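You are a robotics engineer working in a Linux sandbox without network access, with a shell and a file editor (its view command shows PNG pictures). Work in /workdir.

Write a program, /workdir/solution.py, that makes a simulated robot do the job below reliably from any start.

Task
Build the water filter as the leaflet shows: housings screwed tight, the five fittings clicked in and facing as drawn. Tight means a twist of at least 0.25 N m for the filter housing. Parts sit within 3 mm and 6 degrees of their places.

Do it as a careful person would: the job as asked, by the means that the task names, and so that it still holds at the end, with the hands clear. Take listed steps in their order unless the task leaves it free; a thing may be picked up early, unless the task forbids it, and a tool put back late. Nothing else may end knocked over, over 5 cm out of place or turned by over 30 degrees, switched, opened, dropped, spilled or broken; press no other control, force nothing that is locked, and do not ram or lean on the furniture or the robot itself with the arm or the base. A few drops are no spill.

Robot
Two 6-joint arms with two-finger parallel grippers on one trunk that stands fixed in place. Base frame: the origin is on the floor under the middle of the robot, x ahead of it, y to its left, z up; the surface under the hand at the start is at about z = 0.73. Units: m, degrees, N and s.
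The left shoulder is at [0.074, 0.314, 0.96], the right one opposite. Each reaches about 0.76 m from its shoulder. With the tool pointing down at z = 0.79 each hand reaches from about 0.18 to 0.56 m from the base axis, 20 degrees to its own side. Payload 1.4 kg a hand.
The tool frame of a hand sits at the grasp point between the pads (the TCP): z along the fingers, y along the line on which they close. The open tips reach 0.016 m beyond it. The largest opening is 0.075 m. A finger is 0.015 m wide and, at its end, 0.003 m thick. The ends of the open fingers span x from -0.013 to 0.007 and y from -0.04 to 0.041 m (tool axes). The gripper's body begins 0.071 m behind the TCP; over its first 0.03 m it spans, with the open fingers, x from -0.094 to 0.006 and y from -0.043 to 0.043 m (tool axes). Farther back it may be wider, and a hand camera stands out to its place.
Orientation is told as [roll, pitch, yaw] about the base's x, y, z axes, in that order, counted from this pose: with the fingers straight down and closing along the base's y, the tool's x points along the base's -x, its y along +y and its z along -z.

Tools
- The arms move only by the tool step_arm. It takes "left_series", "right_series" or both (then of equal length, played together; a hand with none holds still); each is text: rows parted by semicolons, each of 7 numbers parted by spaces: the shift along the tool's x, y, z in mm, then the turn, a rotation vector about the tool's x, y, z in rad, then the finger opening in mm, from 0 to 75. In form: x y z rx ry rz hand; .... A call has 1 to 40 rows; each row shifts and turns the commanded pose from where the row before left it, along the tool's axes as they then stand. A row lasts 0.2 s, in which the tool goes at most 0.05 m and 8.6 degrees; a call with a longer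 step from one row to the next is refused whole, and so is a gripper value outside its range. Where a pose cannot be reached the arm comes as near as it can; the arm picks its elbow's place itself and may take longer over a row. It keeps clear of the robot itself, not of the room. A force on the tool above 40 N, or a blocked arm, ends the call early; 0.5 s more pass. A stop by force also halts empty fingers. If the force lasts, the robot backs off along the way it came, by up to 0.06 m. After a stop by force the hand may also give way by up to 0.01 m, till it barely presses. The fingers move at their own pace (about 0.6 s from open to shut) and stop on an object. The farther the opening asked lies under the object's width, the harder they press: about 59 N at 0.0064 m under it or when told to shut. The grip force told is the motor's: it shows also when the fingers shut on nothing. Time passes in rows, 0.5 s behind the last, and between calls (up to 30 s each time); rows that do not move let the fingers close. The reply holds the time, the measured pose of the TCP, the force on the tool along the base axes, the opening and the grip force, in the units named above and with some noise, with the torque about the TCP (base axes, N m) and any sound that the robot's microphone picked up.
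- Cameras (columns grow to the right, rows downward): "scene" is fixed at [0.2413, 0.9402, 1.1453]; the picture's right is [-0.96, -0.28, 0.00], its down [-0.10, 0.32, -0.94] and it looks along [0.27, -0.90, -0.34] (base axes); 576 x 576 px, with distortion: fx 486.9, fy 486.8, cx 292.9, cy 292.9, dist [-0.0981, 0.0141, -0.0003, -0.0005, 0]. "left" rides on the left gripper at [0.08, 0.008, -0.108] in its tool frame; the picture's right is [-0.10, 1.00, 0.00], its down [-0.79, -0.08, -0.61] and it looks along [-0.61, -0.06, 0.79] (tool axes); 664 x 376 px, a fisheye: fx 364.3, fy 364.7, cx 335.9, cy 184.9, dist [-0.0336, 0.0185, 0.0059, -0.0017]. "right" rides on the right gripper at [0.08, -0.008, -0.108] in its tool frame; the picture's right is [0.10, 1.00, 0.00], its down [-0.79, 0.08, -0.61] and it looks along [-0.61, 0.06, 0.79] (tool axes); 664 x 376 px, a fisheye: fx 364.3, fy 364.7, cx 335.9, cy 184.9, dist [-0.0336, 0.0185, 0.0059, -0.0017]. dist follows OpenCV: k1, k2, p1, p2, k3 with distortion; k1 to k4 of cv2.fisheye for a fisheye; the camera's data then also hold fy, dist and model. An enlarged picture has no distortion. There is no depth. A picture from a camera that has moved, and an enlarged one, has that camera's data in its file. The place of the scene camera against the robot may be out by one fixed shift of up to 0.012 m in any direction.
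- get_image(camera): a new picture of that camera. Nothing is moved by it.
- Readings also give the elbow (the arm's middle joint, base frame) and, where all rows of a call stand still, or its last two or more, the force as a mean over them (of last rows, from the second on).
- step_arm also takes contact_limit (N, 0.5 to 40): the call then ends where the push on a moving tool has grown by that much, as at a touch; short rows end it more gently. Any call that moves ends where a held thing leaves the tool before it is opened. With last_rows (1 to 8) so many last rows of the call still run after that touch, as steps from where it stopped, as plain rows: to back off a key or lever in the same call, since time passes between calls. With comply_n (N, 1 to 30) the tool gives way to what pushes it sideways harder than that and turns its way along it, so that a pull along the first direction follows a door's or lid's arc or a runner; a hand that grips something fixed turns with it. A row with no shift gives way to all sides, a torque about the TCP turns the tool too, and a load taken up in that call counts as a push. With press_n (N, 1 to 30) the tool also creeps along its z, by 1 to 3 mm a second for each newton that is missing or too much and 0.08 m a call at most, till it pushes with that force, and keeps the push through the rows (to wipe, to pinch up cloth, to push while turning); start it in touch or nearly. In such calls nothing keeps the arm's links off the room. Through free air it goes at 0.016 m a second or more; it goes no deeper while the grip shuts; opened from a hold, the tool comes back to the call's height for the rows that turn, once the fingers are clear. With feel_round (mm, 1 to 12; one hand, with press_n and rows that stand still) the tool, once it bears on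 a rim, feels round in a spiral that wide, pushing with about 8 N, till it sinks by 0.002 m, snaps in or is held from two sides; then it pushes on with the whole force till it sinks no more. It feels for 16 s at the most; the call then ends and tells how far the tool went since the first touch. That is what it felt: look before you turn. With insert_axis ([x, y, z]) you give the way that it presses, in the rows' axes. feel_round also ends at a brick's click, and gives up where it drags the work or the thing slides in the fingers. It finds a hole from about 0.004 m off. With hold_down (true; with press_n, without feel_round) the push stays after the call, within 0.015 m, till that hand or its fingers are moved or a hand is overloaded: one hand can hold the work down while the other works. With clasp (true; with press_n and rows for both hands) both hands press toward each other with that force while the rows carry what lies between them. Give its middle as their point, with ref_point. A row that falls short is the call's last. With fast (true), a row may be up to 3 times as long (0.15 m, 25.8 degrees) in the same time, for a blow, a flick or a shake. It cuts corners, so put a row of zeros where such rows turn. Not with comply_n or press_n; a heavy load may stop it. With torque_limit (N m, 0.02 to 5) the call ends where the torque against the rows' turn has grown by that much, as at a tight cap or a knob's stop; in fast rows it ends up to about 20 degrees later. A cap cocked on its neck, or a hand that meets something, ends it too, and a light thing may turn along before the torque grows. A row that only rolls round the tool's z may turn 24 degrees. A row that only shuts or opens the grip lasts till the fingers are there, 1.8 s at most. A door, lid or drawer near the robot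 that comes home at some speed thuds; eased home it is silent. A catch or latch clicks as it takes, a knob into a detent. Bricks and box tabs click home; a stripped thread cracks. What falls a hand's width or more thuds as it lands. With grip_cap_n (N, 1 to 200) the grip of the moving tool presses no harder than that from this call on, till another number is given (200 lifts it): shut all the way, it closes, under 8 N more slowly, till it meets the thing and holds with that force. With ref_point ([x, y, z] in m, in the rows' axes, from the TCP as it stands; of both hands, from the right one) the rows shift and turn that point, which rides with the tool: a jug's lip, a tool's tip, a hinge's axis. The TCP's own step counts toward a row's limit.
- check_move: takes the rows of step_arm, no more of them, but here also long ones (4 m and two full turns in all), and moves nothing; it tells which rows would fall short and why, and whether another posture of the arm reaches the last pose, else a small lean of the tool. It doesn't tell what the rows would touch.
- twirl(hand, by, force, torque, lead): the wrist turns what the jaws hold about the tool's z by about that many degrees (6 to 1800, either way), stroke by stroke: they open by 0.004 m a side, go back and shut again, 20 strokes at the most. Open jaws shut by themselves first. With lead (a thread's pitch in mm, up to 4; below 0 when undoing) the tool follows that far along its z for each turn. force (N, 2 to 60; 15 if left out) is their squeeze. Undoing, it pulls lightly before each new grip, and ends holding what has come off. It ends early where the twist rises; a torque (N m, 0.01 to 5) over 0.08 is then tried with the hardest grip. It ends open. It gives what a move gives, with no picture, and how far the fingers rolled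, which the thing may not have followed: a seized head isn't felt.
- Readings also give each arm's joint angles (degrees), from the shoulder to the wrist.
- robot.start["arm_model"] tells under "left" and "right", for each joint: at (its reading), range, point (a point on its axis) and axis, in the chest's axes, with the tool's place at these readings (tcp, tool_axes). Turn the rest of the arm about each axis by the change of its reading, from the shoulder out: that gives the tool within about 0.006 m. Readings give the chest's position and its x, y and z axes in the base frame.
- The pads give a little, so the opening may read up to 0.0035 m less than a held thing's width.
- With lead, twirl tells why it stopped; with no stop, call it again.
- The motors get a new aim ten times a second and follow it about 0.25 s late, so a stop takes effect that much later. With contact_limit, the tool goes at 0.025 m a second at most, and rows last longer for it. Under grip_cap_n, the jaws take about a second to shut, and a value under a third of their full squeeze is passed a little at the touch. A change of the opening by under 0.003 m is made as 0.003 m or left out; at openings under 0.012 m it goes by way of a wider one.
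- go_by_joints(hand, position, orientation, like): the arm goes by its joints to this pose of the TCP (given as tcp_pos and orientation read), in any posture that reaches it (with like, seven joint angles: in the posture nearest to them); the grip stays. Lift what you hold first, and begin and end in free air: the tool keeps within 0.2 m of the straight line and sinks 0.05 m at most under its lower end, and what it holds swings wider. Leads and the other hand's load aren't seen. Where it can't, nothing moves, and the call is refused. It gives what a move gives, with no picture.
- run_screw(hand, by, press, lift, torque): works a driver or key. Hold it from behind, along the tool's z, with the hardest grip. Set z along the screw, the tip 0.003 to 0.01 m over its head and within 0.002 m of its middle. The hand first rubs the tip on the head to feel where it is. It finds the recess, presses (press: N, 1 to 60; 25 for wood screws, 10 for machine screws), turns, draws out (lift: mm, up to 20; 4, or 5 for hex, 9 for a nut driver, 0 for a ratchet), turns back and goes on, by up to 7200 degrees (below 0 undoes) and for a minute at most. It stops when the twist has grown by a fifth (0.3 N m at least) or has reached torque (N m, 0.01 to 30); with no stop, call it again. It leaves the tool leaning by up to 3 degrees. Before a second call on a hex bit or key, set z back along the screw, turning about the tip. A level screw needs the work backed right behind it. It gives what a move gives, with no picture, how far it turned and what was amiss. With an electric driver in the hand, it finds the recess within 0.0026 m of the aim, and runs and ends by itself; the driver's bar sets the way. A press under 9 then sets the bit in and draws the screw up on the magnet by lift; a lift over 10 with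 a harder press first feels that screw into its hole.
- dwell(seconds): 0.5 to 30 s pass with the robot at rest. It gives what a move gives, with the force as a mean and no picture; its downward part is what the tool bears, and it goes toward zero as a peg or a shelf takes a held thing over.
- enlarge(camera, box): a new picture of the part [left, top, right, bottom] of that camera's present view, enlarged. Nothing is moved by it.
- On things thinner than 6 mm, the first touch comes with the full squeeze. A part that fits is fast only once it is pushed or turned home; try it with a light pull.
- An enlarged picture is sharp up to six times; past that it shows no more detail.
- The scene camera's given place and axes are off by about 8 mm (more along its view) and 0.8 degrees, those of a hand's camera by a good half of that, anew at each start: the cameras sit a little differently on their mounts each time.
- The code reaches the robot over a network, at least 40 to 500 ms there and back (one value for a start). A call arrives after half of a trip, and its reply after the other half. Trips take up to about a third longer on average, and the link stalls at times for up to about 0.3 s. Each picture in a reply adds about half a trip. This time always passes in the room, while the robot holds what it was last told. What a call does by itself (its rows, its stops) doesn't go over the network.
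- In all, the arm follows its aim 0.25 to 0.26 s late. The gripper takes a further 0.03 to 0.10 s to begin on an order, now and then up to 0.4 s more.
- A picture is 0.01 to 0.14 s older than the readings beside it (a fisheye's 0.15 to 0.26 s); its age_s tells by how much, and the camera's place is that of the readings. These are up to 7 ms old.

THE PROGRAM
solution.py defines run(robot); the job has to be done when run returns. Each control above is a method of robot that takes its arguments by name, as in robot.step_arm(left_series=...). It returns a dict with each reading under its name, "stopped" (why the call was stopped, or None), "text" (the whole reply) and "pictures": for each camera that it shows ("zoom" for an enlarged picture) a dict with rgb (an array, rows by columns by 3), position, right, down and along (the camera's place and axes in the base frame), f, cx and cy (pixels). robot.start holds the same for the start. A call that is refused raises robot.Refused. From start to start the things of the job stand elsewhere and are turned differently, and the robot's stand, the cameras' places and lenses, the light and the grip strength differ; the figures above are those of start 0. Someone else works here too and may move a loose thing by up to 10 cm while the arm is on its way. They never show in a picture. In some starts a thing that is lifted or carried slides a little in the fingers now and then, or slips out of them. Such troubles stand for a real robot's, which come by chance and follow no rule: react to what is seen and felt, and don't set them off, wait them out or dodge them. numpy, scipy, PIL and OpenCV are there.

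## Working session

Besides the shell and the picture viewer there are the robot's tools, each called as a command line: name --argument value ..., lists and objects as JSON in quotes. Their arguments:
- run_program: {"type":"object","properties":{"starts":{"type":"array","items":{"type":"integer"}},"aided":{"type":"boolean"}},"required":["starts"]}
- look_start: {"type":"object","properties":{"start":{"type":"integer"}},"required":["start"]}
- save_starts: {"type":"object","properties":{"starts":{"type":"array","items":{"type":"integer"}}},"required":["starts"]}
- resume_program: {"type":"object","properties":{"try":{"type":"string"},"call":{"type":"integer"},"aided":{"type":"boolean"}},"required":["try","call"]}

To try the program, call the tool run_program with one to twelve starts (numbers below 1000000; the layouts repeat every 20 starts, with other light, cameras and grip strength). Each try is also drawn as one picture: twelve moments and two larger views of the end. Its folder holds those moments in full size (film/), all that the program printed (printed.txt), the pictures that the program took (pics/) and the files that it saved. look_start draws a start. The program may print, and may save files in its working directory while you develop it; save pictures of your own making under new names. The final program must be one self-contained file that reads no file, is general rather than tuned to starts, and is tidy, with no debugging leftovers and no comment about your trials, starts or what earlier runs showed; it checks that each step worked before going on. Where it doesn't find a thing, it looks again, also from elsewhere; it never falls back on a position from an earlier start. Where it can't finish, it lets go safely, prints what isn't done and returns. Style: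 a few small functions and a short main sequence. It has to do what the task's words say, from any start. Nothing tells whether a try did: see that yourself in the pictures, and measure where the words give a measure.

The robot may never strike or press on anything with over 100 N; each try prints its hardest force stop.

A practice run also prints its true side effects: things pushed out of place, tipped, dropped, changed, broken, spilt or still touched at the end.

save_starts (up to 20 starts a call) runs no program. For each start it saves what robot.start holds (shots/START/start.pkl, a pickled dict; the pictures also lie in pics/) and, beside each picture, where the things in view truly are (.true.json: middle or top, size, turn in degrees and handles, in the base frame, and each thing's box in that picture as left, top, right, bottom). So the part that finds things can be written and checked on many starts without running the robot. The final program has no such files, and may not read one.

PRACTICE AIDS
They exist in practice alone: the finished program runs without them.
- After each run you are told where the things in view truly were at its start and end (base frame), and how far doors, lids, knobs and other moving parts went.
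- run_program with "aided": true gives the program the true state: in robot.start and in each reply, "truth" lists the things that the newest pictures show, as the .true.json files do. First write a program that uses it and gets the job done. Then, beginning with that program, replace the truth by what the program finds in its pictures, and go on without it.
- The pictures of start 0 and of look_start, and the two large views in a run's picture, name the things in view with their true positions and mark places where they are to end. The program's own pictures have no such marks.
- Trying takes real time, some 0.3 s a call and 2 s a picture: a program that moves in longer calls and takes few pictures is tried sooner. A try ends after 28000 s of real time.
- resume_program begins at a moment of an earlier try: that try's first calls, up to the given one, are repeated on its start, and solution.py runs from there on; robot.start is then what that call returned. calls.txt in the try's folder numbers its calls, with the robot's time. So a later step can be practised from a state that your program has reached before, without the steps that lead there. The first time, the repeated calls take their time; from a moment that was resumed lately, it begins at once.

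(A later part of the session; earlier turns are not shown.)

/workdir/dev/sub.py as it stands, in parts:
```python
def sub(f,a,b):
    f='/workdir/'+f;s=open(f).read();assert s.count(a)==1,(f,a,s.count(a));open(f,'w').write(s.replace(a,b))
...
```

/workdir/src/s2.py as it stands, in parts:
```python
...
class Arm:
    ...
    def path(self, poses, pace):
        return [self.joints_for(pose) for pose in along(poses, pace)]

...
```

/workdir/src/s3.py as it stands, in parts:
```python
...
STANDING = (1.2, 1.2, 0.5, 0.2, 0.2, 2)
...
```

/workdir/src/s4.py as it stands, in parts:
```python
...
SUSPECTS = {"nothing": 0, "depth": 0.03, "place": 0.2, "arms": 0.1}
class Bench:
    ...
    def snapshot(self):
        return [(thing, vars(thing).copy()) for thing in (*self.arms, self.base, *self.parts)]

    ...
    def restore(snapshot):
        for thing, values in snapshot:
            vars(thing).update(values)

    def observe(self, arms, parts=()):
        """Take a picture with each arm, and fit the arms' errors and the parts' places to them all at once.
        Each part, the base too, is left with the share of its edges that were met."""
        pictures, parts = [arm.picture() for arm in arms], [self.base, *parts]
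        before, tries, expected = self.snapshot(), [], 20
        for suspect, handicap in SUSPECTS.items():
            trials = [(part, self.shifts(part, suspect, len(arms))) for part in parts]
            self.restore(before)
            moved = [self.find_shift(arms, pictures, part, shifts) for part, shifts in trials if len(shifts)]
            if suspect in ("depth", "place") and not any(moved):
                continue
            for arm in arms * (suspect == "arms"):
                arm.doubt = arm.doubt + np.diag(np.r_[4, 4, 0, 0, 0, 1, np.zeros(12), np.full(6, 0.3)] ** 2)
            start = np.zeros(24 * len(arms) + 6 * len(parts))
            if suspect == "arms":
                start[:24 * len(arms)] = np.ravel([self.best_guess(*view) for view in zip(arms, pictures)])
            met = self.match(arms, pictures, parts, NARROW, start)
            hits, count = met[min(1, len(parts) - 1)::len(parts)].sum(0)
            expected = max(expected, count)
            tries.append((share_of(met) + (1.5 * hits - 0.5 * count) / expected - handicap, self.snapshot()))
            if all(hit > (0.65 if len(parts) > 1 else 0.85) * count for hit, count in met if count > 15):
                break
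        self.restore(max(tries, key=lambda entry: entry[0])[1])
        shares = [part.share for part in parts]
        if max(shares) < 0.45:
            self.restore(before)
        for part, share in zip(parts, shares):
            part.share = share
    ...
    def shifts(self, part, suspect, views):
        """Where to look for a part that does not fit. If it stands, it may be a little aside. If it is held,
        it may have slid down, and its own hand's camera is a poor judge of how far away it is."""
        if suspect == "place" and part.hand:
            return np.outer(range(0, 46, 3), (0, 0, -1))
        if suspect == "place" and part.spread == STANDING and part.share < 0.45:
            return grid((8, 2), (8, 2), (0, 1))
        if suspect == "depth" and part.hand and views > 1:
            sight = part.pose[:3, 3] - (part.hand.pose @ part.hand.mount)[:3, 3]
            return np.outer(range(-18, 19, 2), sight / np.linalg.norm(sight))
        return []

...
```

```bash
cd /workdir; cat src/s1.py src/s3.py
```

```text
"""Build the water filter of the leaflet. Lengths are in mm, angles in degrees, forces in N.

The arms' readings are some millimetres and degrees out, so each hand finds its true place by laying a model of
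the filter's base onto its camera's pictures. Parts are found, and measured in the grip, in the same way.
"""
import itertools
from contextlib import suppress
from dataclasses import dataclass, replace
from functools import lru_cache

import cv2
import numpy as np
from scipy.linalg import block_diag
from scipy.spatial import ConvexHull
from scipy.spatial.transform import Rotation


class Trouble(Exception):
    """A step did not work."""


# ---------------------------------------------------------------- poses


def frame(position=(0, 0, 0), turn=(0, 0, 0)):
    """A 4x4 pose from a position and a rotation vector."""
    pose = np.eye(4)
    pose[:3, :3] = cv2.Rodrigues(np.radians(np.asarray(turn, float)))[0]
    pose[:3, 3] = position
    return pose


def carry(pose, points):
    return np.asarray(points, float) @ pose[:3, :3].T + pose[:3, 3]


def inverse(pose):
    return np.linalg.inv(pose)


def nudged(pose, step):
    """The pose shifted by step[:3] and turned about its own origin by step[3:], in outer axes."""
    moved = frame(turn=step[3:]) @ pose
    moved[:3, 3] = pose[:3, 3] + step[:3]
    return moved


def raised(pose, height):
    return frame((0, 0, height)) @ pose


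def turned_by(pose, angle):
    return pose @ frame(turn=(0, 0, angle))


def yaw_of(pose):
    return np.degrees(np.arctan2(-pose[0, 1], pose[1, 1]))


def upright(pose):
    return frame(pose[:3, 3], (0, 0, yaw_of(pose)))


def between(start, end):
    """The step for which nudged(start, step) is end."""
    turn = Rotation.from_matrix(end[:3, :3] @ start[:3, :3].T).as_rotvec(degrees=True)
    return np.r_[end[:3, 3] - start[:3, 3], turn]


def slopes_of(poses_of, x, step=0.01):
    """How each of the poses that poses_of(x) gives moves with each entry of x."""
    moved = np.array([poses_of(x + step * unit) for unit in np.eye(len(x))])
    change = (moved - poses_of(x)) / step
    spin = np.degrees(change[..., :3, :3] @ moved[..., :3, :3].swapaxes(-1, -2))
    return np.concatenate([change[..., :3, 3], spin[..., (2, 0, 1), (1, 2, 0)]], axis=-1).transpose(1, 2, 0)


def along(poses, pace):
    """Poses on straight lines through these, at most pace mm and a fifth as many degrees apart."""
    for start, goal in zip(poses, poses[1:]):
        step = between(start, goal)
        count = int(np.ceil(max(np.linalg.norm(step[:3]), 5 * np.linalg.norm(step[3:])) / pace))
        for k in range(1, count + 1):
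            yield nudged(start, step * k / count)


# ---------------------------------------------------------------- shapes


class Shape:
    """The edges that a thing shows, and the convex solids with which it hides and meets others."""

    def __init__(self):
        self.edges = np.zeros((0, 6))
        self.skin = np.zeros((0, 3))
        self.flanks, self.solids = [], []

    def line(self, a, b, spacing=4):
        a, b = np.array(a, float), np.array(b, float)
        length = np.linalg.norm(b - a)
        count = max(1, int(length / spacing))
        points = a + np.outer((np.arange(count) + 0.5) / count, b - a)
        self.edges = np.vstack([self.edges, np.hstack([points, np.tile((b - a) / length, (count, 1))])])
        return self

    def loop(self, corners, spacing=4):
        for a, b in zip(corners, np.roll(corners, 1, axis=0)):
            self.line(a, b, spacing)
        return self

    def circle(self, radius, z, at=np.eye(4)):
        angle = np.linspace(0, 2 * np.pi, int(np.clip(2 * radius, 16, 48)), endpoint=False)
        c, s, zero = np.cos(angle), np.sin(angle), 0 * angle
        points = carry(at, np.c_[radius * c, radius * s, zero + z])
        self.edges = np.vstack([self.edges, np.hstack([points, np.c_[-s, c, zero] @ at[:3, :3].T])])
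        return self

    def lump(self, corners):
        """A solid round these corners, without edges to look for."""
        planes = np.unique(ConvexHull(corners).equations.round(6), axis=0) * (1, 1, 1, -1)
        self.solids.append((planes, None))
        spans = [np.linspace(low, high, 2 + int((high - low) / 9)) for low, high in zip(corners.min(0), corners.max(0))]
        points = np.stack(np.meshgrid(*spans), axis=-1).reshape(-1, 3)
        depth = (planes[:, 3] - points @ planes[:, :3].T).min(1)
        self.skin = np.vstack([self.skin, corners, points[np.abs(depth) < 3]])
        return self

    def box(self, low, high, spacing=4):
        (x0, y0, z0), (x1, y1, z1) = low, high
        plan = [(x0, y0), (x1, y0), (x1, y1), (x0, y1)]
        for z in (z0, z1):
            self.loop([(x, y, z) for x, y in plan], spacing)
        for x, y in plan:
            self.line((x, y, z0), (x, y, z1), spacing)
        return self.lump(corners_of(low, high))

    def turned(self, profile, bore=0, at=np.eye(4), rims=True):
        """A solid of revolution from its (radius, z) outline, bottom to top."""
        for radius, z in profile * rims:
            self.circle(radius, z, at)
        for (r0, z0), (r1, z1) in zip(profile, profile[1:]):
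            if z1 > z0:
                self.flanks.append((r0, z0, r1, z1, at))
                hollow = cone_planes(bore + 1, z0 - 9, bore + 1, z1 + 9, at) if bore else None
                self.solids.append((cone_planes(r0, z0, r1, z1, at), hollow))
                for radius, z in np.linspace((r0, z0), (r1, z1), 2 + int((z1 - z0) / 8)):
                    self.skin = np.vstack([self.skin, Shape().circle(radius, z, at).edges[::2, :3]])
        if bore:
            self.circle(bore, profile[0][1], at).circle(bore, profile[-1][1], at)
        return self

    def outline(self, eye):
        """Edge points with their directions, the flanks' included, as seen from eye."""
        found = [self.edges]
        for r0, z0, r1, z1, at in self.flanks:
            x, y, z = carry(inverse(at), eye)
            cosine = (r0 + (r1 - r0) * (z - z0) / (z1 - z0)) / max(np.hypot(x, y), 1e-6)
            if abs(cosine) < 1 and z1 - z0 > 3:
                for angle in np.arctan2(y, x) + np.arccos(cosine) * np.array([1, -1]):
                    out = np.array([np.cos(angle), np.sin(angle), 0])
                    ends = carry(at, [out * r0 + (0, 0, z0), out * r1 + (0, 0, z1)])
                    found.append(Shape().line(*ends, spacing=3).edges)
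        return np.vstack(found)

    def hides(self, points, eye, margin=-0.4):
        """Which points lie behind this shape, grown by margin."""
        hidden = np.zeros(len(points), bool)
        for planes, hollow in self.solids:
            enter, leave = crossing(planes, points, eye, margin)
            enter, leave = np.maximum(enter, 0), np.minimum(leave, 1)
            struck = enter < leave
            if hollow is not None:
                start, end = crossing(hollow, points, eye, -margin - 1)
                struck &= (start > enter) | (end < leave)
            hidden |= struck
        return hidden

    def distances(self, points):
        """Roughly how far each point lies outside this shape."""
        return np.min([(points @ planes[:, :3].T - planes[:, 3]).max(1) for planes, _ in self.solids], axis=0)


def corners_of(low, high):
    return np.array(list(itertools.product(*zip(low, high))), float)


def cone_planes(r0, z0, r1, z1, at):
    angle = np.linspace(0, 2 * np.pi, 24, endpoint=False)
    slope = (r1 - r0) / (z1 - z0)
    sides = np.c_[np.cos(angle), np.sin(angle), np.full(24, -slope), np.full(24, r0 - slope * z0)]
    planes = np.vstack([sides / np.hypot(1, slope), [0, 0, 1, z1], [0, 0, -1, -z0]])
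    normals = planes[:, :3] @ at[:3, :3].T
    return np.c_[normals, planes[:, 3] + normals @ at[:3, 3]]


def crossing(planes, points, eye, margin):
    """Where the rays from the points to the eye enter and leave a convex solid (0 to 1)."""
    room = planes[:, 3] + margin - points @ planes[:, :3].T
    rate = (eye - points) @ planes[:, :3].T
    share = room / np.where(np.abs(rate) < 1e-9, 1e-9, rate)
    return np.where(rate < 0, share, -np.inf).max(1), np.where(rate >= 0, share, np.inf).min(1)


# ---------------------------------------------------------------- pictures

GAMMA = 1.8


class Picture:
    def __init__(self, data, pose):
        self.data, self.pose, self.blockers = data, pose, []
        self.rgb = cv2.GaussianBlur(np.asarray(data["rgb"], np.float32), (0, 0), 0.7)
        self.edge_maps = lru_cache(lambda blur: edge_maps(self.rgb, blur))

    def project(self, points):
        """Pixels of points that are given in the camera's own frame."""
        data = self.data
        side = np.maximum(np.hypot(points[..., 0], points[..., 1]), 1e-9)
        if data.get("model") == "fisheye":
            angle = np.arctan2(side, points[..., 2])
            out = angle * np.polyval(np.r_[data["dist"][::-1], 1], np.minimum(angle, 1.3) ** 2)
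        else:
            out = side / np.maximum(points[..., 2], 1e-3)
        focus = data["f"], data.get("fy", data["f"])
        return points[..., :2] * (out / side)[..., None] * focus + (data["cx"], data["cy"])

    def within(self, pixels, border=3):
        return np.all((pixels > border) & (pixels < np.array(self.rgb.shape[1::-1]) - 1 - border), axis=-1)

    def sample(self, pixels):
        flat = pixels.reshape(len(pixels), -1, 2).astype(np.float32)
        values = cv2.remap(self.rgb, flat[..., 0], flat[..., 1], cv2.INTER_LINEAR, borderMode=cv2.BORDER_REPLICATE)
        return values.reshape(pixels.shape[:-1] + (3,))

    def colours(self, points):
        """The picture's colours at these places, and whether it shows them."""
        pixels = self.project(carry(inverse(self.pose), points))
        shown = self.within(pixels)
        for other, place, margin in self.blockers:
            shown &= ~other.hides(carry(inverse(place), points), carry(inverse(place), self.pose[:3, 3]), margin)
        return self.sample(pixels), shown

    def visible(self, shape, pose, blockers=()):
        """The edges that the shape shows at this pose, in its own frame; blockers are (shape, pose, margin)."""
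        eye = self.pose[:3, 3]
        edges = shape.outline(carry(inverse(pose), eye))
        edges = edges[self.within(self.project(carry(inverse(self.pose) @ pose, edges[:, :3])))]
        for other, place, margin in [(shape, pose, -0.4), *blockers]:
            into = inverse(place)
            edges = edges[~other.hides(carry(into @ pose, edges[:, :3]), carry(into, eye), margin)]
        return edges


def pixels_and_normals(picture, edges, pose):
    pixels = picture.project(carry(pose, edges[:, :3]))
    along = picture.project(carry(pose, edges[:, :3] + 0.1 * edges[:, 3:])) - pixels
    along /= np.maximum(np.linalg.norm(along, axis=1, keepdims=True), 1e-9)
    return pixels, along[:, ::-1] * (-1, 1)


def nearest_edges(picture, pixels, normals, reach):
    """For each pixel, how far along its normal the picture has an edge, and how clear that is (0 to 1)."""
    offsets = np.arange(-reach - 1.5, reach + 1.6, 0.5)
    line = pixels[:, None] + offsets[:, None] * normals[:, None]
    aside = 1.2 * normals[:, None, ::-1] * (1, -1)
    light = sum(picture.sample(line + k * aside) for k in (-1, 0, 1)) / 3
    light = 255 * (light / 255) ** GAMMA
    steep = np.linalg.norm((light[:, 2:] - light[:, :-2]) / (light.mean(1, keepdims=True) + 25), axis=2)
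    before, middle, after = steep[:, :-2], steep[:, 1:-1], steep[:, 2:]
    clear = middle ** 2 / (middle ** 2 + 0.05 ** 2)
    merit = (middle >= before) * (middle >= after) * clear * middle ** 0.3 * np.exp(-(offsets[2:-2] / reach) ** 2)
    pick = np.arange(len(pixels)), merit.argmax(1)
    fine = (after[pick] - before[pick]) / np.maximum(2 * middle[pick] - before[pick] - after[pick], 1e-6)
    return offsets[2:-2][pick[1]] + 0.25 * np.clip(fine, -1, 1), clear[pick] * (merit[pick] > 0)


def fit(sights, poses_of, doubt, start=None, reaches=(8, 6, 4, 3, 2, 2, 2)):
    """Lay edges onto pictures. Each sight is (picture, edges); poses_of(x) gives their poses in the cameras'
    frames for the unknowns x, which are expected round zero with the covariance doubt.
    Returns x, its covariance and, for each sight, how much of its edges was met and of how much."""
    belief = np.linalg.inv(doubt)
    x = np.zeros(len(doubt)) if start is None else start
    couplings = slopes_of(poses_of, x)
    for reach in reaches:
        normal, right, met = belief.copy(), -belief @ x, []
        for (picture, edges), pose, coupling in zip(sights, poses_of(x), couplings):
            if not len(edges):
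                met.append((0, 0))
                continue
            pixels, normals = pixels_and_normals(picture, edges, pose)
            moved = [picture.project(carry(nudged(pose, step), edges[:, :3])) for step in 0.01 * np.eye(6)]
            slopes = ((moved - pixels) * normals).sum(2).T / 0.01 @ coupling
            miss, clear = nearest_edges(picture, pixels, normals, reach)
            weight = clear * picture.within(pixels) / (1 + (2.5 * miss / reach) ** 2)
            normal += slopes.T @ (slopes * weight[:, None])
            right += slopes.T @ (weight * miss)
            worth = 1 - 0.7 * np.abs(edges[:, 5])
            met.append((worth @ ((clear > 0.3) & (np.abs(miss) < 1.2)), worth.sum()))
        x = x + np.linalg.solve(normal, right)
    return x, np.linalg.inv(normal), np.array(met)


def share_of(met):
    """The share of edges that were met; a few alone do not count for much."""
    return met[:, 0].sum() / max(20, met[:, 1].sum())


def edge_maps(rgb, blur):
    """Edge strength for each of eight normal directions."""
    dx, dy = (cv2.Sobel(np.log(rgb + 25), cv2.CV_32F, i, 1 - i) / 8 for i in (1, 0))
    total = (dx ** 2 + dy ** 2).sum(2)
    maps = []
    for angle in np.arange(8) * np.pi / 8:
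        power = ((dx * np.cos(angle) + dy * np.sin(angle)) ** 2).sum(2)
        strength = ((power / (total + 1e-9)) ** 4 * total / (total + 0.05 ** 2)).astype(np.float32)
        maps.append(cv2.GaussianBlur(strength, (0, 0), blur) - cv2.GaussianBlur(strength, (0, 0), 4 * blur))
    return np.array(maps)


def edge_scores(picture, edges, poses, blur=2):
    """How well the edges lie on the picture's for each of many poses in the camera's frame."""
    maps, scores = picture.edge_maps(blur), []
    for batch in np.array_split(poses, 1 + len(poses) * len(edges) // 200000):
        points = edges[:, :3] @ batch[:, :3, :3].transpose(0, 2, 1) + batch[:, None, :3, 3]
        pixels = picture.project(points)
        along = picture.project(points + edges[:, 3:] @ batch[:, :3, :3].transpose(0, 2, 1)) - pixels
        way = np.round(np.arctan2(along[..., 0], -along[..., 1]) * 8 / np.pi).astype(int) % 8
        inside = picture.within(pixels)
        column, row = np.moveaxis(np.round(pixels * inside[..., None]).astype(int), -1, 0)
        scores.append((maps[way, row, column] * inside).mean(1))
    return np.concatenate(scores)


def grid(*ranges):
    """All combinations of steps, each range given as (extent to either side, spacing)."""
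    return np.array(list(itertools.product(*(np.arange(-(e // s), e // s + 1) * s for e, s in ranges))), float)


# ---------------------------------------------------------------- the parts

COLLARS = [frame((34.5, y, 0)) for y in (85, 0, -85)]
PORTS = [frame((-45.5, y, 0)) for y in (122, 60, 0, -60, -122)]
BOARD = -30
HEADINGS = range(-90, 91, 10)

# Colours: the logarithms of red and of blue over green, how far off they may be, and the range of brightness.
ANY, BLACK, GREY = (0, 0, 9, 0, 256), (0, -0.05, 0.3, 0, 90), (0, -0.03, 0.2, 100, 256)
BLUE, GREEN, RED = (-0.45, 0.42, 0.38, 0, 256), (-0.7, -0.45, 0.38, 0, 256), (0.9, -0.1, 0.48, 0, 256)
YELLOW, ORANGE, CREAM = (0.1, -0.9, 0.38, 0, 256), (0.48, -0.96, 0.4, 0, 256), (0.08, -0.25, 0.3, 100, 256)

# How far a part may lie from where it is thought to be: shifts and turns, in the hand's axes if it is held.
ROUGH = (5, 5, 0.5, 0.2, 0.2, 4)
STANDING = (1.2, 1.2, 0.5, 0.2, 0.2, 2)
HELD = (2, 0.7, 2, 1, 1.2, 1)
LOOSELY_HELD = (2, 0.7, 2, 3, 2, 3)
SEATED = (0.4, 0.4, 1.5, 0.8, 0.8, 5)
FIXED = (0.001,) * 6


def base_shape():
    shape = Shape().box((-77.5, -145, -26.5), (77.5, 145, 0), 5)
    for at in PORTS:
        shape.circle(6.2, 0, at)
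    for at in COLLARS:
        shape.turned([(22.85, 0), (22.85, 13.5)], 19.3, at).turned([(5.4, 0), (5.4, 22.5), (3.9, 24)], at=at)
        shape.loop(carry(at, [(-49.8, -27.2, 0), (-37.6, -27.2, 0), (-37.6, 27.2, 0), (-49.8, 27.2, 0)]))
    return shape


def brace_shape():
    shape = Shape().box((-14, -105, 0), (14, 105, 12))
    for y in (-85, 0, 85):
        shape.circle(6.8, 12, frame((0, y, 0)))
    return shape


def fitting(*profile):
    """A fitting's round body on its stem."""
    return Shape().turned([(5.6, -14), (5.6, 0)]).turned(profile)


def tap_shape():
    shape = fitting((9.5, 0), (9.5, 22))
    bend = [(0, 31 * (np.cos(angle) - 1), 106 + 30 * np.sin(angle)) for angle in np.linspace(0, np.pi, 9)]
    pipe = np.array([(0, 0, 22), *bend, (0, -62, 94.5)])
    for start, way in zip(pipe, np.diff(pipe, axis=0)):
        at = frame(start, (np.degrees(np.arctan2(-way[1], way[2])), 0, 0))
        shape.turned([(5.95, 0), (5.95, np.linalg.norm(way))], at=at, rims=False)
    return shape.circle(5.95, 0, frame(pipe[-1]))


def elbow_shape():
    nozzle = [(7.2, 10), (7.2, 24.1), (7.8, 24.1), (7.8, 28.9)]
    return fitting((9.8, 0), (9.8, 30)).turned(nozzle, at=frame((0, 0, 21.6), (-90, 0, 0)))


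@dataclass(eq=False)
class Kind:
    """Heights are those of a part's own origin, counted from the base's top."""
    shape: Shape
    paint: tuple = ANY  # its colour
    spot: tuple = (0, 0, 15)  # a point that shows this colour
    turns: tuple = (0,)  # the ways it may face
    stands: float = -14  # where it waits
    mouth: float = 14  # where it meets its socket
    seat: float = 0  # where it ends
    depth: float = 4  # how far it has to sink from the mouth to be surely in
    grips: tuple = ()  # where the TCP may go, seen along the hand's heading
    leans: tuple = ()
    headings: range = HEADINGS
    width: float = 0  # between the pads
    gape: float = 20  # how much wider the fingers come
    squeeze: float = 40
    held: tuple = HELD
    push: float = 0  # how hard its stem may have to be pushed into its port
    in_port: "Kind" = None  # how it is gripped once it stands in its port, if not in the same way


BASE = Kind(base_shape(), turns=range(-30, 31, 5), stands=0)
RING = Kind(Shape().turned([(28.9, 0.7), (28.9, 4.6)], 23.4), stands=-22, mouth=13.5, grips=[(-5, 26, 17.5)],
            leans=(28, 32, 36), headings=range(-10, 11, 10), width=5, gape=13, squeeze=20, held=LOOSELY_HELD)
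CARTRIDGE = Kind(Shape().turned([(17.1, 0), (17.1, 6.3), (17.1, 84.7), (17.1, 91.2), (5.2, 91.2), (5.2, 101)]),
                 spot=(0, 0, 50), stands=BOARD, mouth=24, depth=3,
                 grips=[(-4, 0, 64)], leans=(28, 34, 40), width=34, squeeze=25)
CAP = Kind(Shape().turned([(20, 0), (20, 10.7), (17, 15.2)]), GREEN, (0, 0, 10), stands=BOARD, mouth=102, seat=91.5,
           depth=3, grips=[(-6, 0, 17.5)], leans=(28, 34, 40), width=40, squeeze=20)
HOUSING = Kind(Shape().turned([(27.35, 0), (27.35, 114), (20, 118.4), (5.7, 118.4), (5.7, 132)]), BLUE, (0, 0, 70),
               stands=BOARD, mouth=14.5, seat=5, depth=1.3,
               grips=[(-3, 0, z) for z in (60, 78, 94)], leans=(47, 55, 62, 69), width=54.5)
BRACE = Kind(brace_shape(), GREY, (0, 42, 12), range(-90, 90, 10), stands=BOARD, mouth=137, seat=123.4, depth=3,
             grips=[(-42, 0, 17)], leans=(35, 40, 45), headings=range(-90, 91, 180), width=28, squeeze=60)
GAUGE = Kind(fitting((18.5, 9.1), (18.5, 24.7)).circle(16.9, 24.7), GREY, (6, 6, 25),
             grips=[(-4, 0, 24)], leans=(35, 40, 45, 50), width=37, push=30)
DRAIN = Kind(fitting((10.92, 0.6), (10.92, 17.3), (9.6, 18.3)), RED,
             grips=[(-8, 0, 19)], leans=(30, 35, 40, 45), width=21.6, push=34)
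VALVE = Kind(fitting((10.5, 0), (10.5, 8.5)).box((-5.1, -18.5, 9.2), (5.1, 18.5, 23.8), 2.5), YELLOW, (0, 0, 20),
             range(-90, 90, 30), grips=[(-5, 0, 24)], leans=(30, 35, 40, 45), headings=range(1), width=37, push=34)
ELBOW = Kind(elbow_shape(), GREY, (0, 0, 24), range(-180, 180, 30),
             grips=[(-9, 0, 22)], leans=(42, 45, 48), headings=range(77, 78), width=19.6, push=4)
ELBOW.in_port = replace(ELBOW, grips=[(-4, 9.5, 24)], leans=(30, 35, 40, 45), headings=range(1), width=38.7, push=34)
TAP = Kind(tap_shape(), turns=range(-180, 180, 15), grips=[(-5, 0, 42)], leans=(55, 58), headings=range(-30, 1, 10),
           width=11.5, squeeze=50, held=LOOSELY_HELD, push=38)
SPOUT = replace(TAP, grips=[(-66, 0, 106)], leans=(20, 25, 30), headings=range(90, 91), gape=45, squeeze=25, push=0)


class Part:
    """A thing of the job. Its place is told against the base, or against the hand that holds it."""

    def __init__(self, name, kind, socket=None, place=None):
        self.name, self.kind, self.shape, self.socket = name, kind, kind.shape, socket
        self.hand, self.place, self.spread, self.share, self.home = None, place, STANDING, 0, None

    @property
    def goal(self):
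        return raised(self.socket, self.kind.seat)

    @property
    def pose(self):
        return self.hand.pose @ self.place if self.hand else self.place

    def pass_to(self, hand, spread):
        pose = self.pose
        self.hand, self.place, self.spread = hand, inverse(hand.pose) @ pose if hand else pose, spread

    def edges_in(self, picture, blockers, pose=None):
        """The edges that it shows; a stem is hidden unless it is held."""
        edges = picture.visible(self.shape, self.pose if pose is None else pose, blockers)
        return edges if self.hand or self.kind is BASE else edges[edges[:, 2] > -0.1]

    def moved(self, step):
        """Its place after a small step. A held part turns about the pads; a round one shows no turn of its own."""
        place = frame(step[:3], step[3:]) @ self.place if self.hand else nudged(self.place, step)
        return place if len(self.kind.turns) > 1 else turned_by(place, -yaw_of(inverse(self.place) @ place))
```

```bash
cd /workdir; cat src/s2.py; cat dev/mk.sh; cat dev/trace.py; cat /tmp/b.py; cat dev/ob.py
```

```text
# ---------------------------------------------------------------- the robot's build

CHEST = frame((0, 0, 960))
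DOWNWARD = frame(turn=(0, 180, 0))
LINKS = [((20, 0, 0), (0, 1, 0)), ((0, 0, 264), (0, 1, 0)), ((-60, 0, 245), (0, 1, 0))]
JOINT_LOW, JOINT_HIGH = np.array([-148, -88, 30, -88, 2, -118]), np.array([173, 118, 175, 88, 178, 118])
CAMERA_MOUNT = {"left": frame((80, 7.8, -107), (-28.42, -31.37, 91.75)),
                "right": frame((79.9, -7.8, -107.7), (-30.57, -27.72, 81.1))}
FINGER_BACK = [(5.9, 3.14, 12.4), (6.0, 5.06, 1.4), (6.0, 7.37, -11.6), (6.8, 13.94, -29.6), (6.8, 21.5, -47.6)]
FINGER_FRONT = [(-12.7, 0.77, 10.4), (-22.1, 0.77, -1.6), (-29.6, 0.77, -13.6), (-37.1, 0.77, -25.6)]
FINGERTIP, HAND_MIDDLE = np.array([3.8, 0, 18.2]), (-44, 0, -110)
OPEN = 75


def hand_pose(position, lean=0, heading=0, roll=0):
    """A tool pose with the fingers leaning from straight down toward the heading."""
    return frame(position, (0, 0, heading)) @ frame(turn=(roll, 0, 0)) @ frame(turn=(0, -lean, 0)) @ DOWNWARD


@lru_cache
def gripper(width):
    """The hand's shape in its tool frame, with the edges of the fingers that its own camera sees."""
    shape = Shape().lump(corners_of((-94, -43, -200), (6, 43, -62)))
    for side in (1, -1):
        def placed(points):
            return (np.array(points) + (0, width / 2, 0)) * (1, side, 1)
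        for curve in (FINGER_BACK, FINGER_FRONT)[:1 + (width > 30)]:
            for a, b in zip(placed(curve), placed(curve)[1:]):
                shape.line(a, b, 2.5)
        shape.line(*placed([(3.8, 0.5, 18.2), (3.8, 2, 18.2)]), 0.5)
        knuckle = [(6, 0, -12), (-29, 0, -12), (6, 7.5, -12), (-29, 5, -12)]
        shape.lump(placed(knuckle + [(6, 0, 16), (-9, 0, 16), (6, 3, 16), (-9, 3, 16)]))
        shape.lump(placed(knuckle + [(6, 0, -66), (-66, 0, -66), (6, 28, -66), (-66, 20, -66)]))
    return shape


CAMERA_CORNERS = corners_of((68, -24, -134), (102, 24, -100))
CAMERA_BODY = Shape().lump(np.vstack([CAMERA_CORNERS, corners_of((0, -15, -190), (6, 15, -130))]))
HAND_SKIN = np.vstack([gripper(OPEN).skin, CAMERA_BODY.skin])


def chain(joints, side):
    """The TCP's pose in the chest's frame at six joint angles, with each joint's axis and a point on it."""
    links = [((60, 300 * side, 0), (0, 0, -side)), *LINKS, ((0, 0, 73.5), (-side, 0, 0)), ((0, 0, 0), (0, 0, -side))]
    pose, axes, points = np.eye(4), [], []
    for (offset, axis), angle in zip(links, joints - np.array([0, 0, 0, 0, 90, 0])):
        pose = pose @ frame(offset, np.multiply(axis, angle))
        axes.append(pose[:3, :3] @ axis)
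        points.append(pose[:3, 3])
    return pose @ frame((44.1, 0, 166.8)), np.array(axes), np.array(points)


def solve_joints(pose, side):
    """The joint angles, elbow up, for a TCP pose in the chest's frame; beyond its reach the arm is stretched out."""
    wrist = carry(pose, (-44.1, 0, -166.8)) - (60, 300 * side, 0)
    swing = np.degrees(np.arctan2(wrist[1], wrist[0]))
    into = frame(turn=(0, 0, -swing))
    pitch, bend, spin = Rotation.from_matrix((into @ pose)[:3, :3]).as_euler("YXZ", degrees=True)
    out, _, up = carry(into, wrist) - (20, 0, 0) - carry(frame(turn=(0, pitch, 0)), (0, 0, 73.5))
    upper, fore = 264, np.hypot(60, 245)
    span = np.clip(np.hypot(out, up), upper - fore + 0.01, upper + fore - 0.01)
    shoulder = np.degrees(np.arctan2(out, up) - np.arccos((upper ** 2 + span ** 2 - fore ** 2) / (2 * upper * span)))
    elbow = np.degrees(np.arccos((span ** 2 - upper ** 2 - fore ** 2) / (2 * upper * fore)) + np.arctan2(60, 245))
    flex = (pitch - shoulder - elbow + 180) % 360 - 180
    return np.array([-side * swing, shoulder, elbow, flex, 90 - side * bend, -side * spin])


def levers(joints, side, point=(0, 0, 0)):
    """The lever that a downward force on a point of the tool has about each joint."""
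    pose, axes, points = chain(joints, side)
    return (np.cross(carry(pose, point) - points, (0, 0, -1)) * axes).sum(1)


def weight_levers(joints, side):
    return levers(joints, side, HAND_MIDDLE) / 300


# ---------------------------------------------------------------- one arm

# What is unknown of an arm: where it stands against the filter's base (6), its joints' zeros (6), their sag (6)
# and a local rest (6). Until the base is found, it is thought of as in the middle of the robot's reach.
ERROR_MEAN = np.r_[-520, 0, -775, 0, -0.7, 0, np.zeros(6), 0, 0.1, 0.7, 1.3, 0.2, 0, np.zeros(6)]
ERROR_SPREAD = np.r_[25, 40, 8, 0.4, 0.4, 4, 0.6, 0.6, 0.7, 3.5, 2, 2, 0.01, 0.4, 0.5, 0.6, 0.3, 0.01, np.full(6, 0.13)]
BACKLASH, GIVE = np.array([0.17, 0, 0, 0.03, 0.04, 0.04]), np.array([0.06, 0.06, 0.06, 0, 0, 0])
FRICTION = np.array([0.42, 0.98, 0.55, 0.55, 0.38, 0.4])
RUN_UP = np.array([0.9, 1, 1, 1, 1.2, 1])
SMALLEST_TURN = np.array([0.04, 0.04, 0.05, 0.07, 0.08, 0.1])
STIFFNESS = 1000 * np.radians([80, 80, 80, 10, 10, 10])  # N mm for each degree
MOST_STRAIN = 28  # a joint that lags farther behind its aim counts as blocked


def leeway(joints):
    """How far the joint nearest to one of its limits is from it."""
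    return min(*(joints - JOINT_LOW), *(JOINT_HIGH - joints))


def halted(reply):
    """Why a call ended early or fell short, if it did."""
    return reply.get("stopped") or next((note for key, note in reply.items() if "out of reach" in key), None)


class Stopped(Trouble):
    """A move ended early."""


class Arm:
    """Moves a hand to true poses: it keeps an estimate of the readings' errors and of the joints' friction."""

    def __init__(self, robot, name):
        self.robot, self.name, self.side = robot, name, 1 if name == "left" else -1
        self.mount, self.lens = CAMERA_MOUNT[name], robot.start["pictures"][name]
        self.errors, self.doubt = ERROR_MEAN.copy(), np.diag(ERROR_SPREAD ** 2)
        self.bias, self.friction = np.zeros(6), FRICTION
        self.joints = self.aim = np.delete(robot.start[f"{name}_joint angles"], 2)
        self.command, self.opening = chain(self.aim, self.side)[0], OPEN
        self.adrift, self.placed, self.clicks = True, False, 0
        self.read(robot.start)

    def read(self, reply):
        told = frame(np.multiply(reply[f"{self.name}_tcp_pos"], 1000))
        told[:3, :3] = Rotation.from_euler("xyz", reply[f"{self.name}_orientation"], degrees=True).as_matrix()
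        motors = solve_joints(inverse(CHEST) @ told @ DOWNWARD, self.side)
        if halted(reply):
            self.aim, self.command, self.adrift = motors, chain(motors, self.side)[0], True
        self.lead = self.aim - self.bias - motors
        self.joints = motors - GIVE * self.lead - BACKLASH * np.tanh(self.lead / 0.2)
        self.weight = weight_levers(self.joints, self.side)
        self.width, self.reply = 1000 * reply[f"{self.name}_width"], reply
        self.clicks += "snap" in reply.get("heard", "")

    def forget(self, angle):
        """The local part of the errors fades as the joints turn."""
        keep = np.r_[np.ones(18), np.full(6, np.exp(-0.15 - angle / 25))]
        self.errors = self.errors * keep
        self.doubt = self.doubt * np.outer(keep, keep) + np.diag((1 - keep ** 2) * ERROR_SPREAD ** 2)

    def true_joints(self, errors):
        _, zeros, sag, rest = errors.reshape(4, 6)
        return self.joints + zeros + rest + sag * self.weight

    def pose_with(self, errors):
        return nudged(CHEST, errors[:6]) @ chain(self.true_joints(errors), self.side)[0]

    @property
    def pose(self):
        return self.pose_with(self.errors)

    def own(self, pose):
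        """A pose that is given in the robot's own frame."""
        return nudged(CHEST, self.errors[:6]) @ inverse(CHEST) @ pose

    def joints_for(self, goal):
        stand, zeros, sag, rest = self.errors.reshape(4, 6)
        joints = plain = solve_joints(inverse(nudged(CHEST, stand)) @ goal, self.side) - zeros - rest
        for _ in range(2):
            joints = plain - sag * weight_levers(joints, self.side)
        return joints

    def path(self, poses, pace):
        return [self.joints_for(pose) for pose in along(poses, pace)]

    def drive(self, aims, rest=2, **options):
        """Send the motors through these joint aims, a row for each, and then let them rest."""
        rows = []
        for aim in aims:
            for pose in along([self.command, chain(aim, self.side)[0]], 40):
                row = between(np.eye(4), inverse(self.command) @ pose)
                shift, turn = row[:3].round(1), np.radians(row[3:]).round(4)
                rows.append(" ".join(f"{value:.4f}" for value in (*shift, *turn, self.opening)))
                self.command = self.command @ frame(shift, np.degrees(turn))
            self.aim = aim
        rows += [f"0 0 0 0 0 0 {self.opening:.1f}"] * rest
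        for first in range(0, len(rows), 40):
            reply = self.robot.step_arm(**{f"{self.name}_series": ";".join(rows[first:first + 40])}, **options)
            if halted(reply):
                break
        self.read(reply)
        if halted(reply):
            raise Stopped(f"the {self.name} arm was held up ({halted(reply)})")

    def follow(self, path, free=True):
        """Go through these joint angles, leading each joint by its friction. In free air the lead is learned,
        and the motors are eased at the end so that nothing creeps."""
        last, ways, aims = self.joints, np.zeros(6), []
        self.forget(np.abs(path[-1] - last).max())
        for joints in path:
            moves = np.abs(joints - last) > SMALLEST_TURN
            ways = np.where(moves, np.sign(joints - last), ways)
            aims = aims or [last + self.bias + 0.9 * ways * self.friction]
            last = np.where(moves, joints, last)
            aims.append(last + self.bias + ways * self.friction)
        self.drive(aims + [aims[-1]] * 2 + [last + self.bias] * free, rest=0)
        if free:
            surprise = np.clip(last - self.joints, -0.8, 0.8) * np.abs(ways)
            self.bias = self.bias + 0.25 * surprise
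            self.friction = np.clip(self.friction + 0.06 * ways * surprise, 0.5 * FRICTION, 2 * FRICTION)

    def move(self, *goals, pace=25, free=True):
        self.follow(self.path([self.pose, *goals], pace) or [self.joints], free)

    def lower(self, goal, height=12):
        """Come down onto a pose in free air. Joints stick and jump over small angles, so each is given a run-up."""
        top = raised(goal, height)
        down = [self.joints_for(top), *self.path([top, goal], max(3.1, height / 10))]
        travel = down[-1] - down[0]
        ways = np.where(np.abs(travel) > 0.3, np.sign(travel), 1)
        extra = ways * np.maximum(RUN_UP - ways * travel, 0)
        path = self.path([self.pose, top], 12)[:-1]
        path += [joints - extra * left for joints, left in zip(down, np.linspace(1, 0, len(down)))]
        self.follow(path)

    def settle(self, goal, allowed, height=12):
        """Come down onto a pose again and again, till the hand stops within the allowed distances of it."""
        for attempt in range(10):
            self.lower(goal, 10 if attempt else height)
            if np.linalg.norm(between(goal, self.pose)[:3] / allowed) < 1 + attempt / 8:
                break

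    def strain(self, point, force):
        """How far the motors' aims must lead for the hand to put this force on a point."""
        _, axes, points = chain(self.true_joints(self.errors), self.side)
        into = inverse(nudged(CHEST, self.errors[:6]))
        return (np.cross(carry(into, point) - points, into[:3, :3] @ force) * axes).sum(1) / STIFFNESS

    def rub(self, pose, point, offsets, force):
        """Slide a point that the hand holds through these offsets from a pose, bearing down on it lightly."""
        last, aims = self.joints_for(frame(offsets[0]) @ pose), []
        for offset, step in zip(offsets[1:], np.diff(offsets, axis=0)):
            joints = self.joints_for(frame(offset) @ pose)
            drag = 0.5 * step / np.linalg.norm(step) - (0, 0, 1)
            lead = 0.8 * self.friction * np.clip((joints - last) / SMALLEST_TURN, -1, 1)
            aims.append(joints + self.bias + lead + self.strain(point, force * drag))
            last = joints
        self.drive(aims, rest=0)

    def push(self, pose, point, force):
        """From a pose in touch, press down on a point and let off again. Tells whether something clicked."""
        start, lead, clicks = self.joints_for(pose) + self.bias, self.strain(point, (0, 0, -force)), self.clicks
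        full = start + lead * min(1, MOST_STRAIN / np.abs(lead).max())
        with suppress(Stopped):
            self.drive([*np.linspace(start, full, 6)[1:], full, *np.linspace(full, start, 5)[1:]], rest=0)
        self.ease()
        return self.clicks > clicks

    def ease(self):
        """Take the strain off the motors where the hand stands."""
        for _ in range(3):
            before = self.joints
            self.drive(np.linspace(self.aim, self.joints + self.bias, 4)[1:], rest=1)
            if np.abs(self.joints - before).max() < 0.3:
                break

    def reset_aim(self):
        """Set the motors' aim afresh, a little higher up in free air: after a stop it is not known exactly."""
        aim = self.joints_for(raised(self.pose, 5))
        command = chain(aim, self.side)[0]
        told = CHEST @ command @ DOWNWARD
        angles = Rotation.from_matrix(told[:3, :3]).as_euler("xyz", degrees=True)
        with suppress(self.robot.Refused):
            reply = self.robot.go_by_joints(hand=self.name, position=(told[:3, 3] / 1000).tolist(),
                                            orientation=angles.tolist(), like=np.insert(aim, 2, 0).tolist())
            self.aim, self.command, self.adrift = aim, command, False
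            self.read(reply)
            self.drive([])

    def grip(self, opening, force=200):
        self.opening = opening
        self.drive([], rest=7, grip_cap_n=force)

    def picture(self):
        return Picture(self.robot.get_image(camera=self.name)["pictures"][self.name], self.pose @ self.mount)

    def find_mount(self):
        """Measure how the camera sits on the hand, from the fingers in its picture."""
        picture, hand = self.picture(), gripper(round(self.width, 1))
        edges, steps = picture.visible(hand, self.pose), grid(*[(12, 1.5)] * 3, *[(0, 1)] * 3)

        def seen(step):
            return [inverse(nudged(CAMERA_MOUNT[self.name], step))]
        best = steps[edge_scores(picture, edges, np.array([seen(step)[0] for step in steps]), 3).argmax()]
        step, _, met = fit([(picture, edges)], seen, np.diag([3.3] * 3 + [0.27] * 3) ** 2, best)
        self.mount = inverse(seen(step)[0])
        return share_of(met)


#!/bin/bash
cd /workdir; cat src/s[1-9].py dev/hooks.py dev/common.py dev/trace.py "$@" > solution.py; OMP_NUM_THREADS=1 python3 -c "import solution"
import sys,functools
SPY=[];OBS=[]
def _wrap():
    global ring_is_down,_obs,choose_hold,choose_stroke,do,locate,find_base,run,_run
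    _obs=obs=Bench.observe
    def observe(b,arms,parts=(),**k):
        st=state(b);A=[a.pose for a in arms];Q=[p.place for p in parts];pics=obs(b,arms,parts,**k);tag=sys._getframe(1).f_code.co_name
        print(' %d %s b%.2f'%(arms[0].robot.n,tag,b.base.share),*[f1(between(P,a.pose)[:3]) for P,a in zip(A,arms)],*['%s %.2f d%s at%s %s'%(p.name[:9],p.share,f1(between(q,p.place)[:3]),f1(pv(p.pose)),tr(b,p) or'') for p,q in list(zip(parts,Q))[:1]],*['%.2f'%p.share for p in parts[1:]],'w%.1f'%arms[0].width)
        for a,pic in zip(arms,pics):snap(a.robot,pic,(parts[0].name[:9] if parts else '')+'_'+tag+'_'+a.name[0],[(p.edges_in(pic,b.blockers(p,a)),p.pose) for p in[b.base,*parts]])
        OBS.append(dict(st=st,tag=tag,arms=[a.name for a in arms],parts=[p.name for p in parts],truth=arms[0].robot.truth,data=[{k:v for k,v in p.data.items() if k!='rgb'} for p in pics],png=[cv2.imencode('.png',np.ascontiguousarray(p.data['rgb']))[1] for p in pics],after=state(b)))
        return pics
    Bench.observe=observe
    mv=Arm.move
    def move(a,*g,**k):
        mv(a,*g,**k);tag=sys._getframe(1).f_code.co_name
        if k.get('free')==False:print('    ~',a.robot.n,tag,'%.0f'%yaw_of(g[-1]),f1(between(g[-1],a.pose)[:3]),'M',a.reply[a.name+'_moment'][2],'w%.1f'%a.width)
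    Arm.move=move
    rb=Arm.rub
    def rub(a,P,*g):
        rb(a,P,*g);print('    rub',a.robot.n,f1(between(P,a.pose)))
    Arm.rub=rub
    pu=Arm.push
    def push(a,P,pt,F):
        h=pu(a,P,pt,F);print('    push',a.robot.n,-F,f1(between(P,a.pose)),'snap'*h);return h
    Arm.push=push
    wa=Bench.watch
    def watch(b,*a):
        r=wa(b,*a);print('  eye',f1(r[0].pose[:3,3]) if r else 'NONE');return r
    Bench.watch=watch
    ch,cs,d,lo,fb=choose_hold,choose_stroke,do,locate,find_base
    def choose_hold(b,part,*a,**k):
        h=ch(b,part,*a,**k)
        if h.arm:print('HOLD',part.name,h.arm.name,'z %.0f lean %.0f head %.0f spin %.0f mark %.1f'%(h.grasp[2,3],np.degrees(np.arccos(-h.grasp[2,2])),yaw_of(h.grasp),h.spin,h.mark))
        return h
    def choose_stroke(b,part):
        r=cs(b,part);print('STROKE',r[0].name,r[1],r[2][0],r[2][-1]);return r
    def do(b,step,part):
        r=b.left.robot;tag='%s_%s'%(step.__name__,part.name.replace(' ',''))
        b.left.drive([],1);save(b,tag);print('STEP',tag,'call',r.n,'t%.0f cpu%.0f'%(b.left.reply['clock'],time.process_time()))
        return d(b,step,part)
    def locate(b,part,pics,sl):
        lo(b,part,pics,sl);print('  found',part.name,'%.2f'%part.share,f1(pv(part.pose)[[0,1,5]]+(*O[:2],0)) if part in b.parts else 'NO')
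    def find_base(b,a):
        fb(b,a);print('  base',a.name,a.placed,'%.2f'%b.base.share,f1(a.errors[:12]))
    rd=ring_is_down
    def ring_is_down(part,pic):
        r=rd(part,pic);print('    down',r,tr(None,part) if 0 else truth(SPY[0],'sealing',part.pose[:3,3]+O));return r
    _run=run
    def run(robot,f=None):
        robot=Spy(robot);SPY[:]=[robot]
        try:(f or (globals().get('trial') or (carry_on if robot.start['clock']>1 else _run)))(robot)
        except Exception:print(traceback.format_exc())
        print('END t%.0f cpu%.0f'%(robot.last.get('clock',0),time.process_time()));pickle.dump(LOG,open('log.pkl','wb'));pickle.dump(OBS,open('obs.pkl','wb'))
_wrap()
# replay every observation with the present code; list those that come out differently
import sys,time;sys.path.insert(0,'/workdir/dev')
from ob import *
for d in sys.argv[1:]:
  n=0
  for o in pickle.load(open(d+'/obs.pkl','rb')):
    if not o['parts']:continue
    nm=o['parts'][0]
    if min(o['after']['parts'][k]['share'] for k in o['parts'])>.8:continue
    b,P,arms=bench_of(o);S._obs(b,arms,[P[k] for k in o['parts']]);b0,P0,_=bench_of(o,'after');n+=1
    dd=between(P0[nm].pose,P[nm].pose)
    if np.linalg.norm(dd[:3])>1.5:
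        class R:truth=o['truth']
        print(d[-2:],o['after']['n'],o['tag'],nm,'%.2f>%.2f'%(P0[nm].share,P[nm].share),S.f1(P0[nm].pose[:3,3]),S.f1(P[nm].pose[:3,3]),S.truth(R,S.TN[nm[:3]],P[nm].pose[:3,3]+S.O),flush=True)
  print(d,n,flush=True)
import sys,pickle,glob,numpy as np,cv2
sys.path.insert(0,'/workdir')
import solution as S
from solution import *
ST=pickle.load(open('/workdir/shots/7/start.pkl','rb'))
class R0:
    start=ST;n=0
def arm_of(d):
    a=Arm(R0,d['name']);a.__dict__.update(d);a.weight=weight_levers(a.joints,a.side);return a
def pics_of(o,which='after'):
    out=[]
    for name,data,png in zip(o['arms'],o['data'],o['png']):
        a=arm_of(o[which]['arms'][0 if name=='left' else 1]);p=Picture(dict(data,rgb=cv2.imdecode(png,1)),a.pose@a.mount);p.blockers=[(gripper(round(a.width)),a.pose,2)];p.arm=a;out.append(p)
    return out
def bench_of(o,which='st'):
    b=Bench(R0);P=known(b)
    for a,d in zip(b.arms,o[which]['arms']):a.__dict__.update(d);a.weight=weight_levers(a.joints,a.side)
    b.parts=[]
    for n,d in o[which]['parts'].items():
        p=P.get(n) or Part(n,BRACE if n.endswith('b') else HOUSING);p.__dict__.update(d);P[n]=p;b.parts.append(p)
        if p.hand:p.hand=getattr(b,p.hand)
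    for name,data,png in zip(o['arms'],o['data'],o['png']):
        a=getattr(b,name);a.picture=lambda a=a,data=data,png=png:Picture(dict(data,rgb=cv2.imdecode(png,1)),a.pose@a.mount)
    return b,P,[getattr(b,n) for n in o['arms']]
def show(items,cols=3,size=260,half=90):
    ims=[]
    for p,sets,c,txt in items:
        u=p.project(carry(inverse(p.pose),c));k=size/2/half
        M=np.array([[-k,0,size/2+k*u[0]],[0,-k,size/2+k*u[1]]]);im=cv2.warpAffine(np.ascontiguousarray(p.data['rgb'][...,::-1]),M,(size,size),flags=cv2.INTER_CUBIC)
        for e,pose in sets:
            for v in p.project(carry(inverse(p.pose)@pose,e[:,:3])):cv2.circle(im,tuple(np.round((M@np.r_[v,1])*16).astype(int).tolist()),10,(255,0,255),-1,cv2.LINE_AA,4)
        cv2.putText(im,txt,(2,12),0,.4,(0,0,255),1);ims.append(im)
    while len(ims)%cols:ims.append(0*ims[0])
    cv2.imwrite('/tmp/m.png',np.vstack([np.hstack(ims[i:i+cols]) for i in range(0,len(ims),cols)]))
exec(open('/workdir/dev/pfit.py').read())
def survey(d,limit=10):
    """re-runs the first survey's observations with the present code"""
    obs=[o for o in pickle.load(open(d+'/obs.pkl','rb'))[:limit] if o['tag']=='look_round'];pics=[];last={};sh=[]
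    for o in obs:
        b,P,(a,)=bench_of(o);b.parts=[]
        if a.name in last:
            a.errors,a.doubt,j=last[a.name];a.forget(np.abs(a.joints-j).max())
        pics+=S._obs(b,[a]);last[a.name]=a.errors,a.doubt,a.joints;sh.append('%.2f'%b.base.share)
    return b,pics,sh
```

```bash
cd /workdir; export OMP_NUM_THREADS=1; cat dev/sub.py; python3 - <<'E'
import sys;sys.path.insert(0,'dev')
from sub import sub
sub('src/s4.py','''        before, tries, expected = self.snapshot(), [], 20
        for suspect, handicap in SUSPECTS.items():
            trials = [(part, self.shifts(part, suspect, len(arms))) for part in parts]
            self.restore(before)
''','''        before, tries, expected, misfits = self.snapshot(), [], 20, []
        for suspect, handicap in SUSPECTS.items():
            self.restore(before)
            trials = [(part, self.shifts(part, suspect, len(arms))) for part in parts if part.hand or part in misfits]
''')
sub('src/s4.py','''            expected = max(expected, count)
''','''            expected, misfits = max(expected, count), [part for part in parts if part.share < 0.45]
''')
sub('src/s4.py','''part.spread == STANDING and part.share < 0.45:''','''part.spread == STANDING:''')
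E
dev/mk.sh; python3 /tmp/b.py runs/045_start20 runs/045_start30 runs/045_start24 runs/045_start31
```

```text
def sub(f,a,b):
    f='/workdir/'+f;s=open(f).read();assert s.count(a)==1,(f,a,s.count(a));open(f,'w').write(s.replace(a,b))
def cut(f,a,b,new):
    f='/workdir/'+f;s=open(f).read();i=s.index(a);j=s.index(b,i+1) if b else len(s);open(f,'w').write(s[:i]+new+s[j:])
20 934 seize elbow 0.56>0.45 [-145.4 -386.0 -14.9] [-147.7 -385.9 -15.3] T-148,-375,-5/-90.0/0
runs/045_start20 73
30 302 seize housing 1 0.78>0.52 [63.2 -380.2 -29.8] [65.8 -379.9 -29.9] T62,-380,36/-90.0/0
30 853 take elbow 0.60>0.57 [-127.1 -380.1 29.8] [-134.2 -378.4 26.9] T-142,-377,37/-90.0/1
30 857 bring elbow 0.50>0.74 [-48.1 125.9 38.3] [-49.5 114.7 39.7] T-48,123,48/-109.0/1
30 860 enter elbow 0.66>0.77 [-51.1 119.3 18.3] [-52.1 110.2 19.5] T-50,119,28/-110.0/1
30 876 enter elbow 0.59>0.81 [-47.0 125.1 25.9] [-47.2 114.2 25.5] T-44,123,34/-110.0/1
30 892 enter elbow 0.54>0.82 [-47.5 121.2 20.7] [-47.8 111.3 21.0] T-44,120,30/-110.0/1
30 907 enter elbow 0.63>0.80 [-45.9 114.3 24.3] [-46.7 112.6 24.4] T-44,121,33/-110.0/2
runs/045_start30 64
runs/045_start24 60
31 863 bring elbow 0.52>0.65 [-42.7 120.2 35.7] [-47.4 111.5 39.6] T-46,118,48/-108.0/3
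31 866 enter elbow 0.52>0.71 [-45.6 119.9 22.0] [-49.5 112.8 25.3] T-48,119,34/-108.0/4
31 875 enter elbow 0.58>0.71 [-43.0 120.9 24.4] [-47.9 112.0 27.4] T-46,120,36/-108.0/5
31 891 enter elbow 0.44>0.67 [-45.2 121.0 20.7] [-49.4 113.5 24.2] T-48,120,33/-108.0/3
31 955 take tap 0.73>0.55 [-51.7 -230.8 27.9] [-50.2 -230.7 27.3] None
runs/045_start31 62
```

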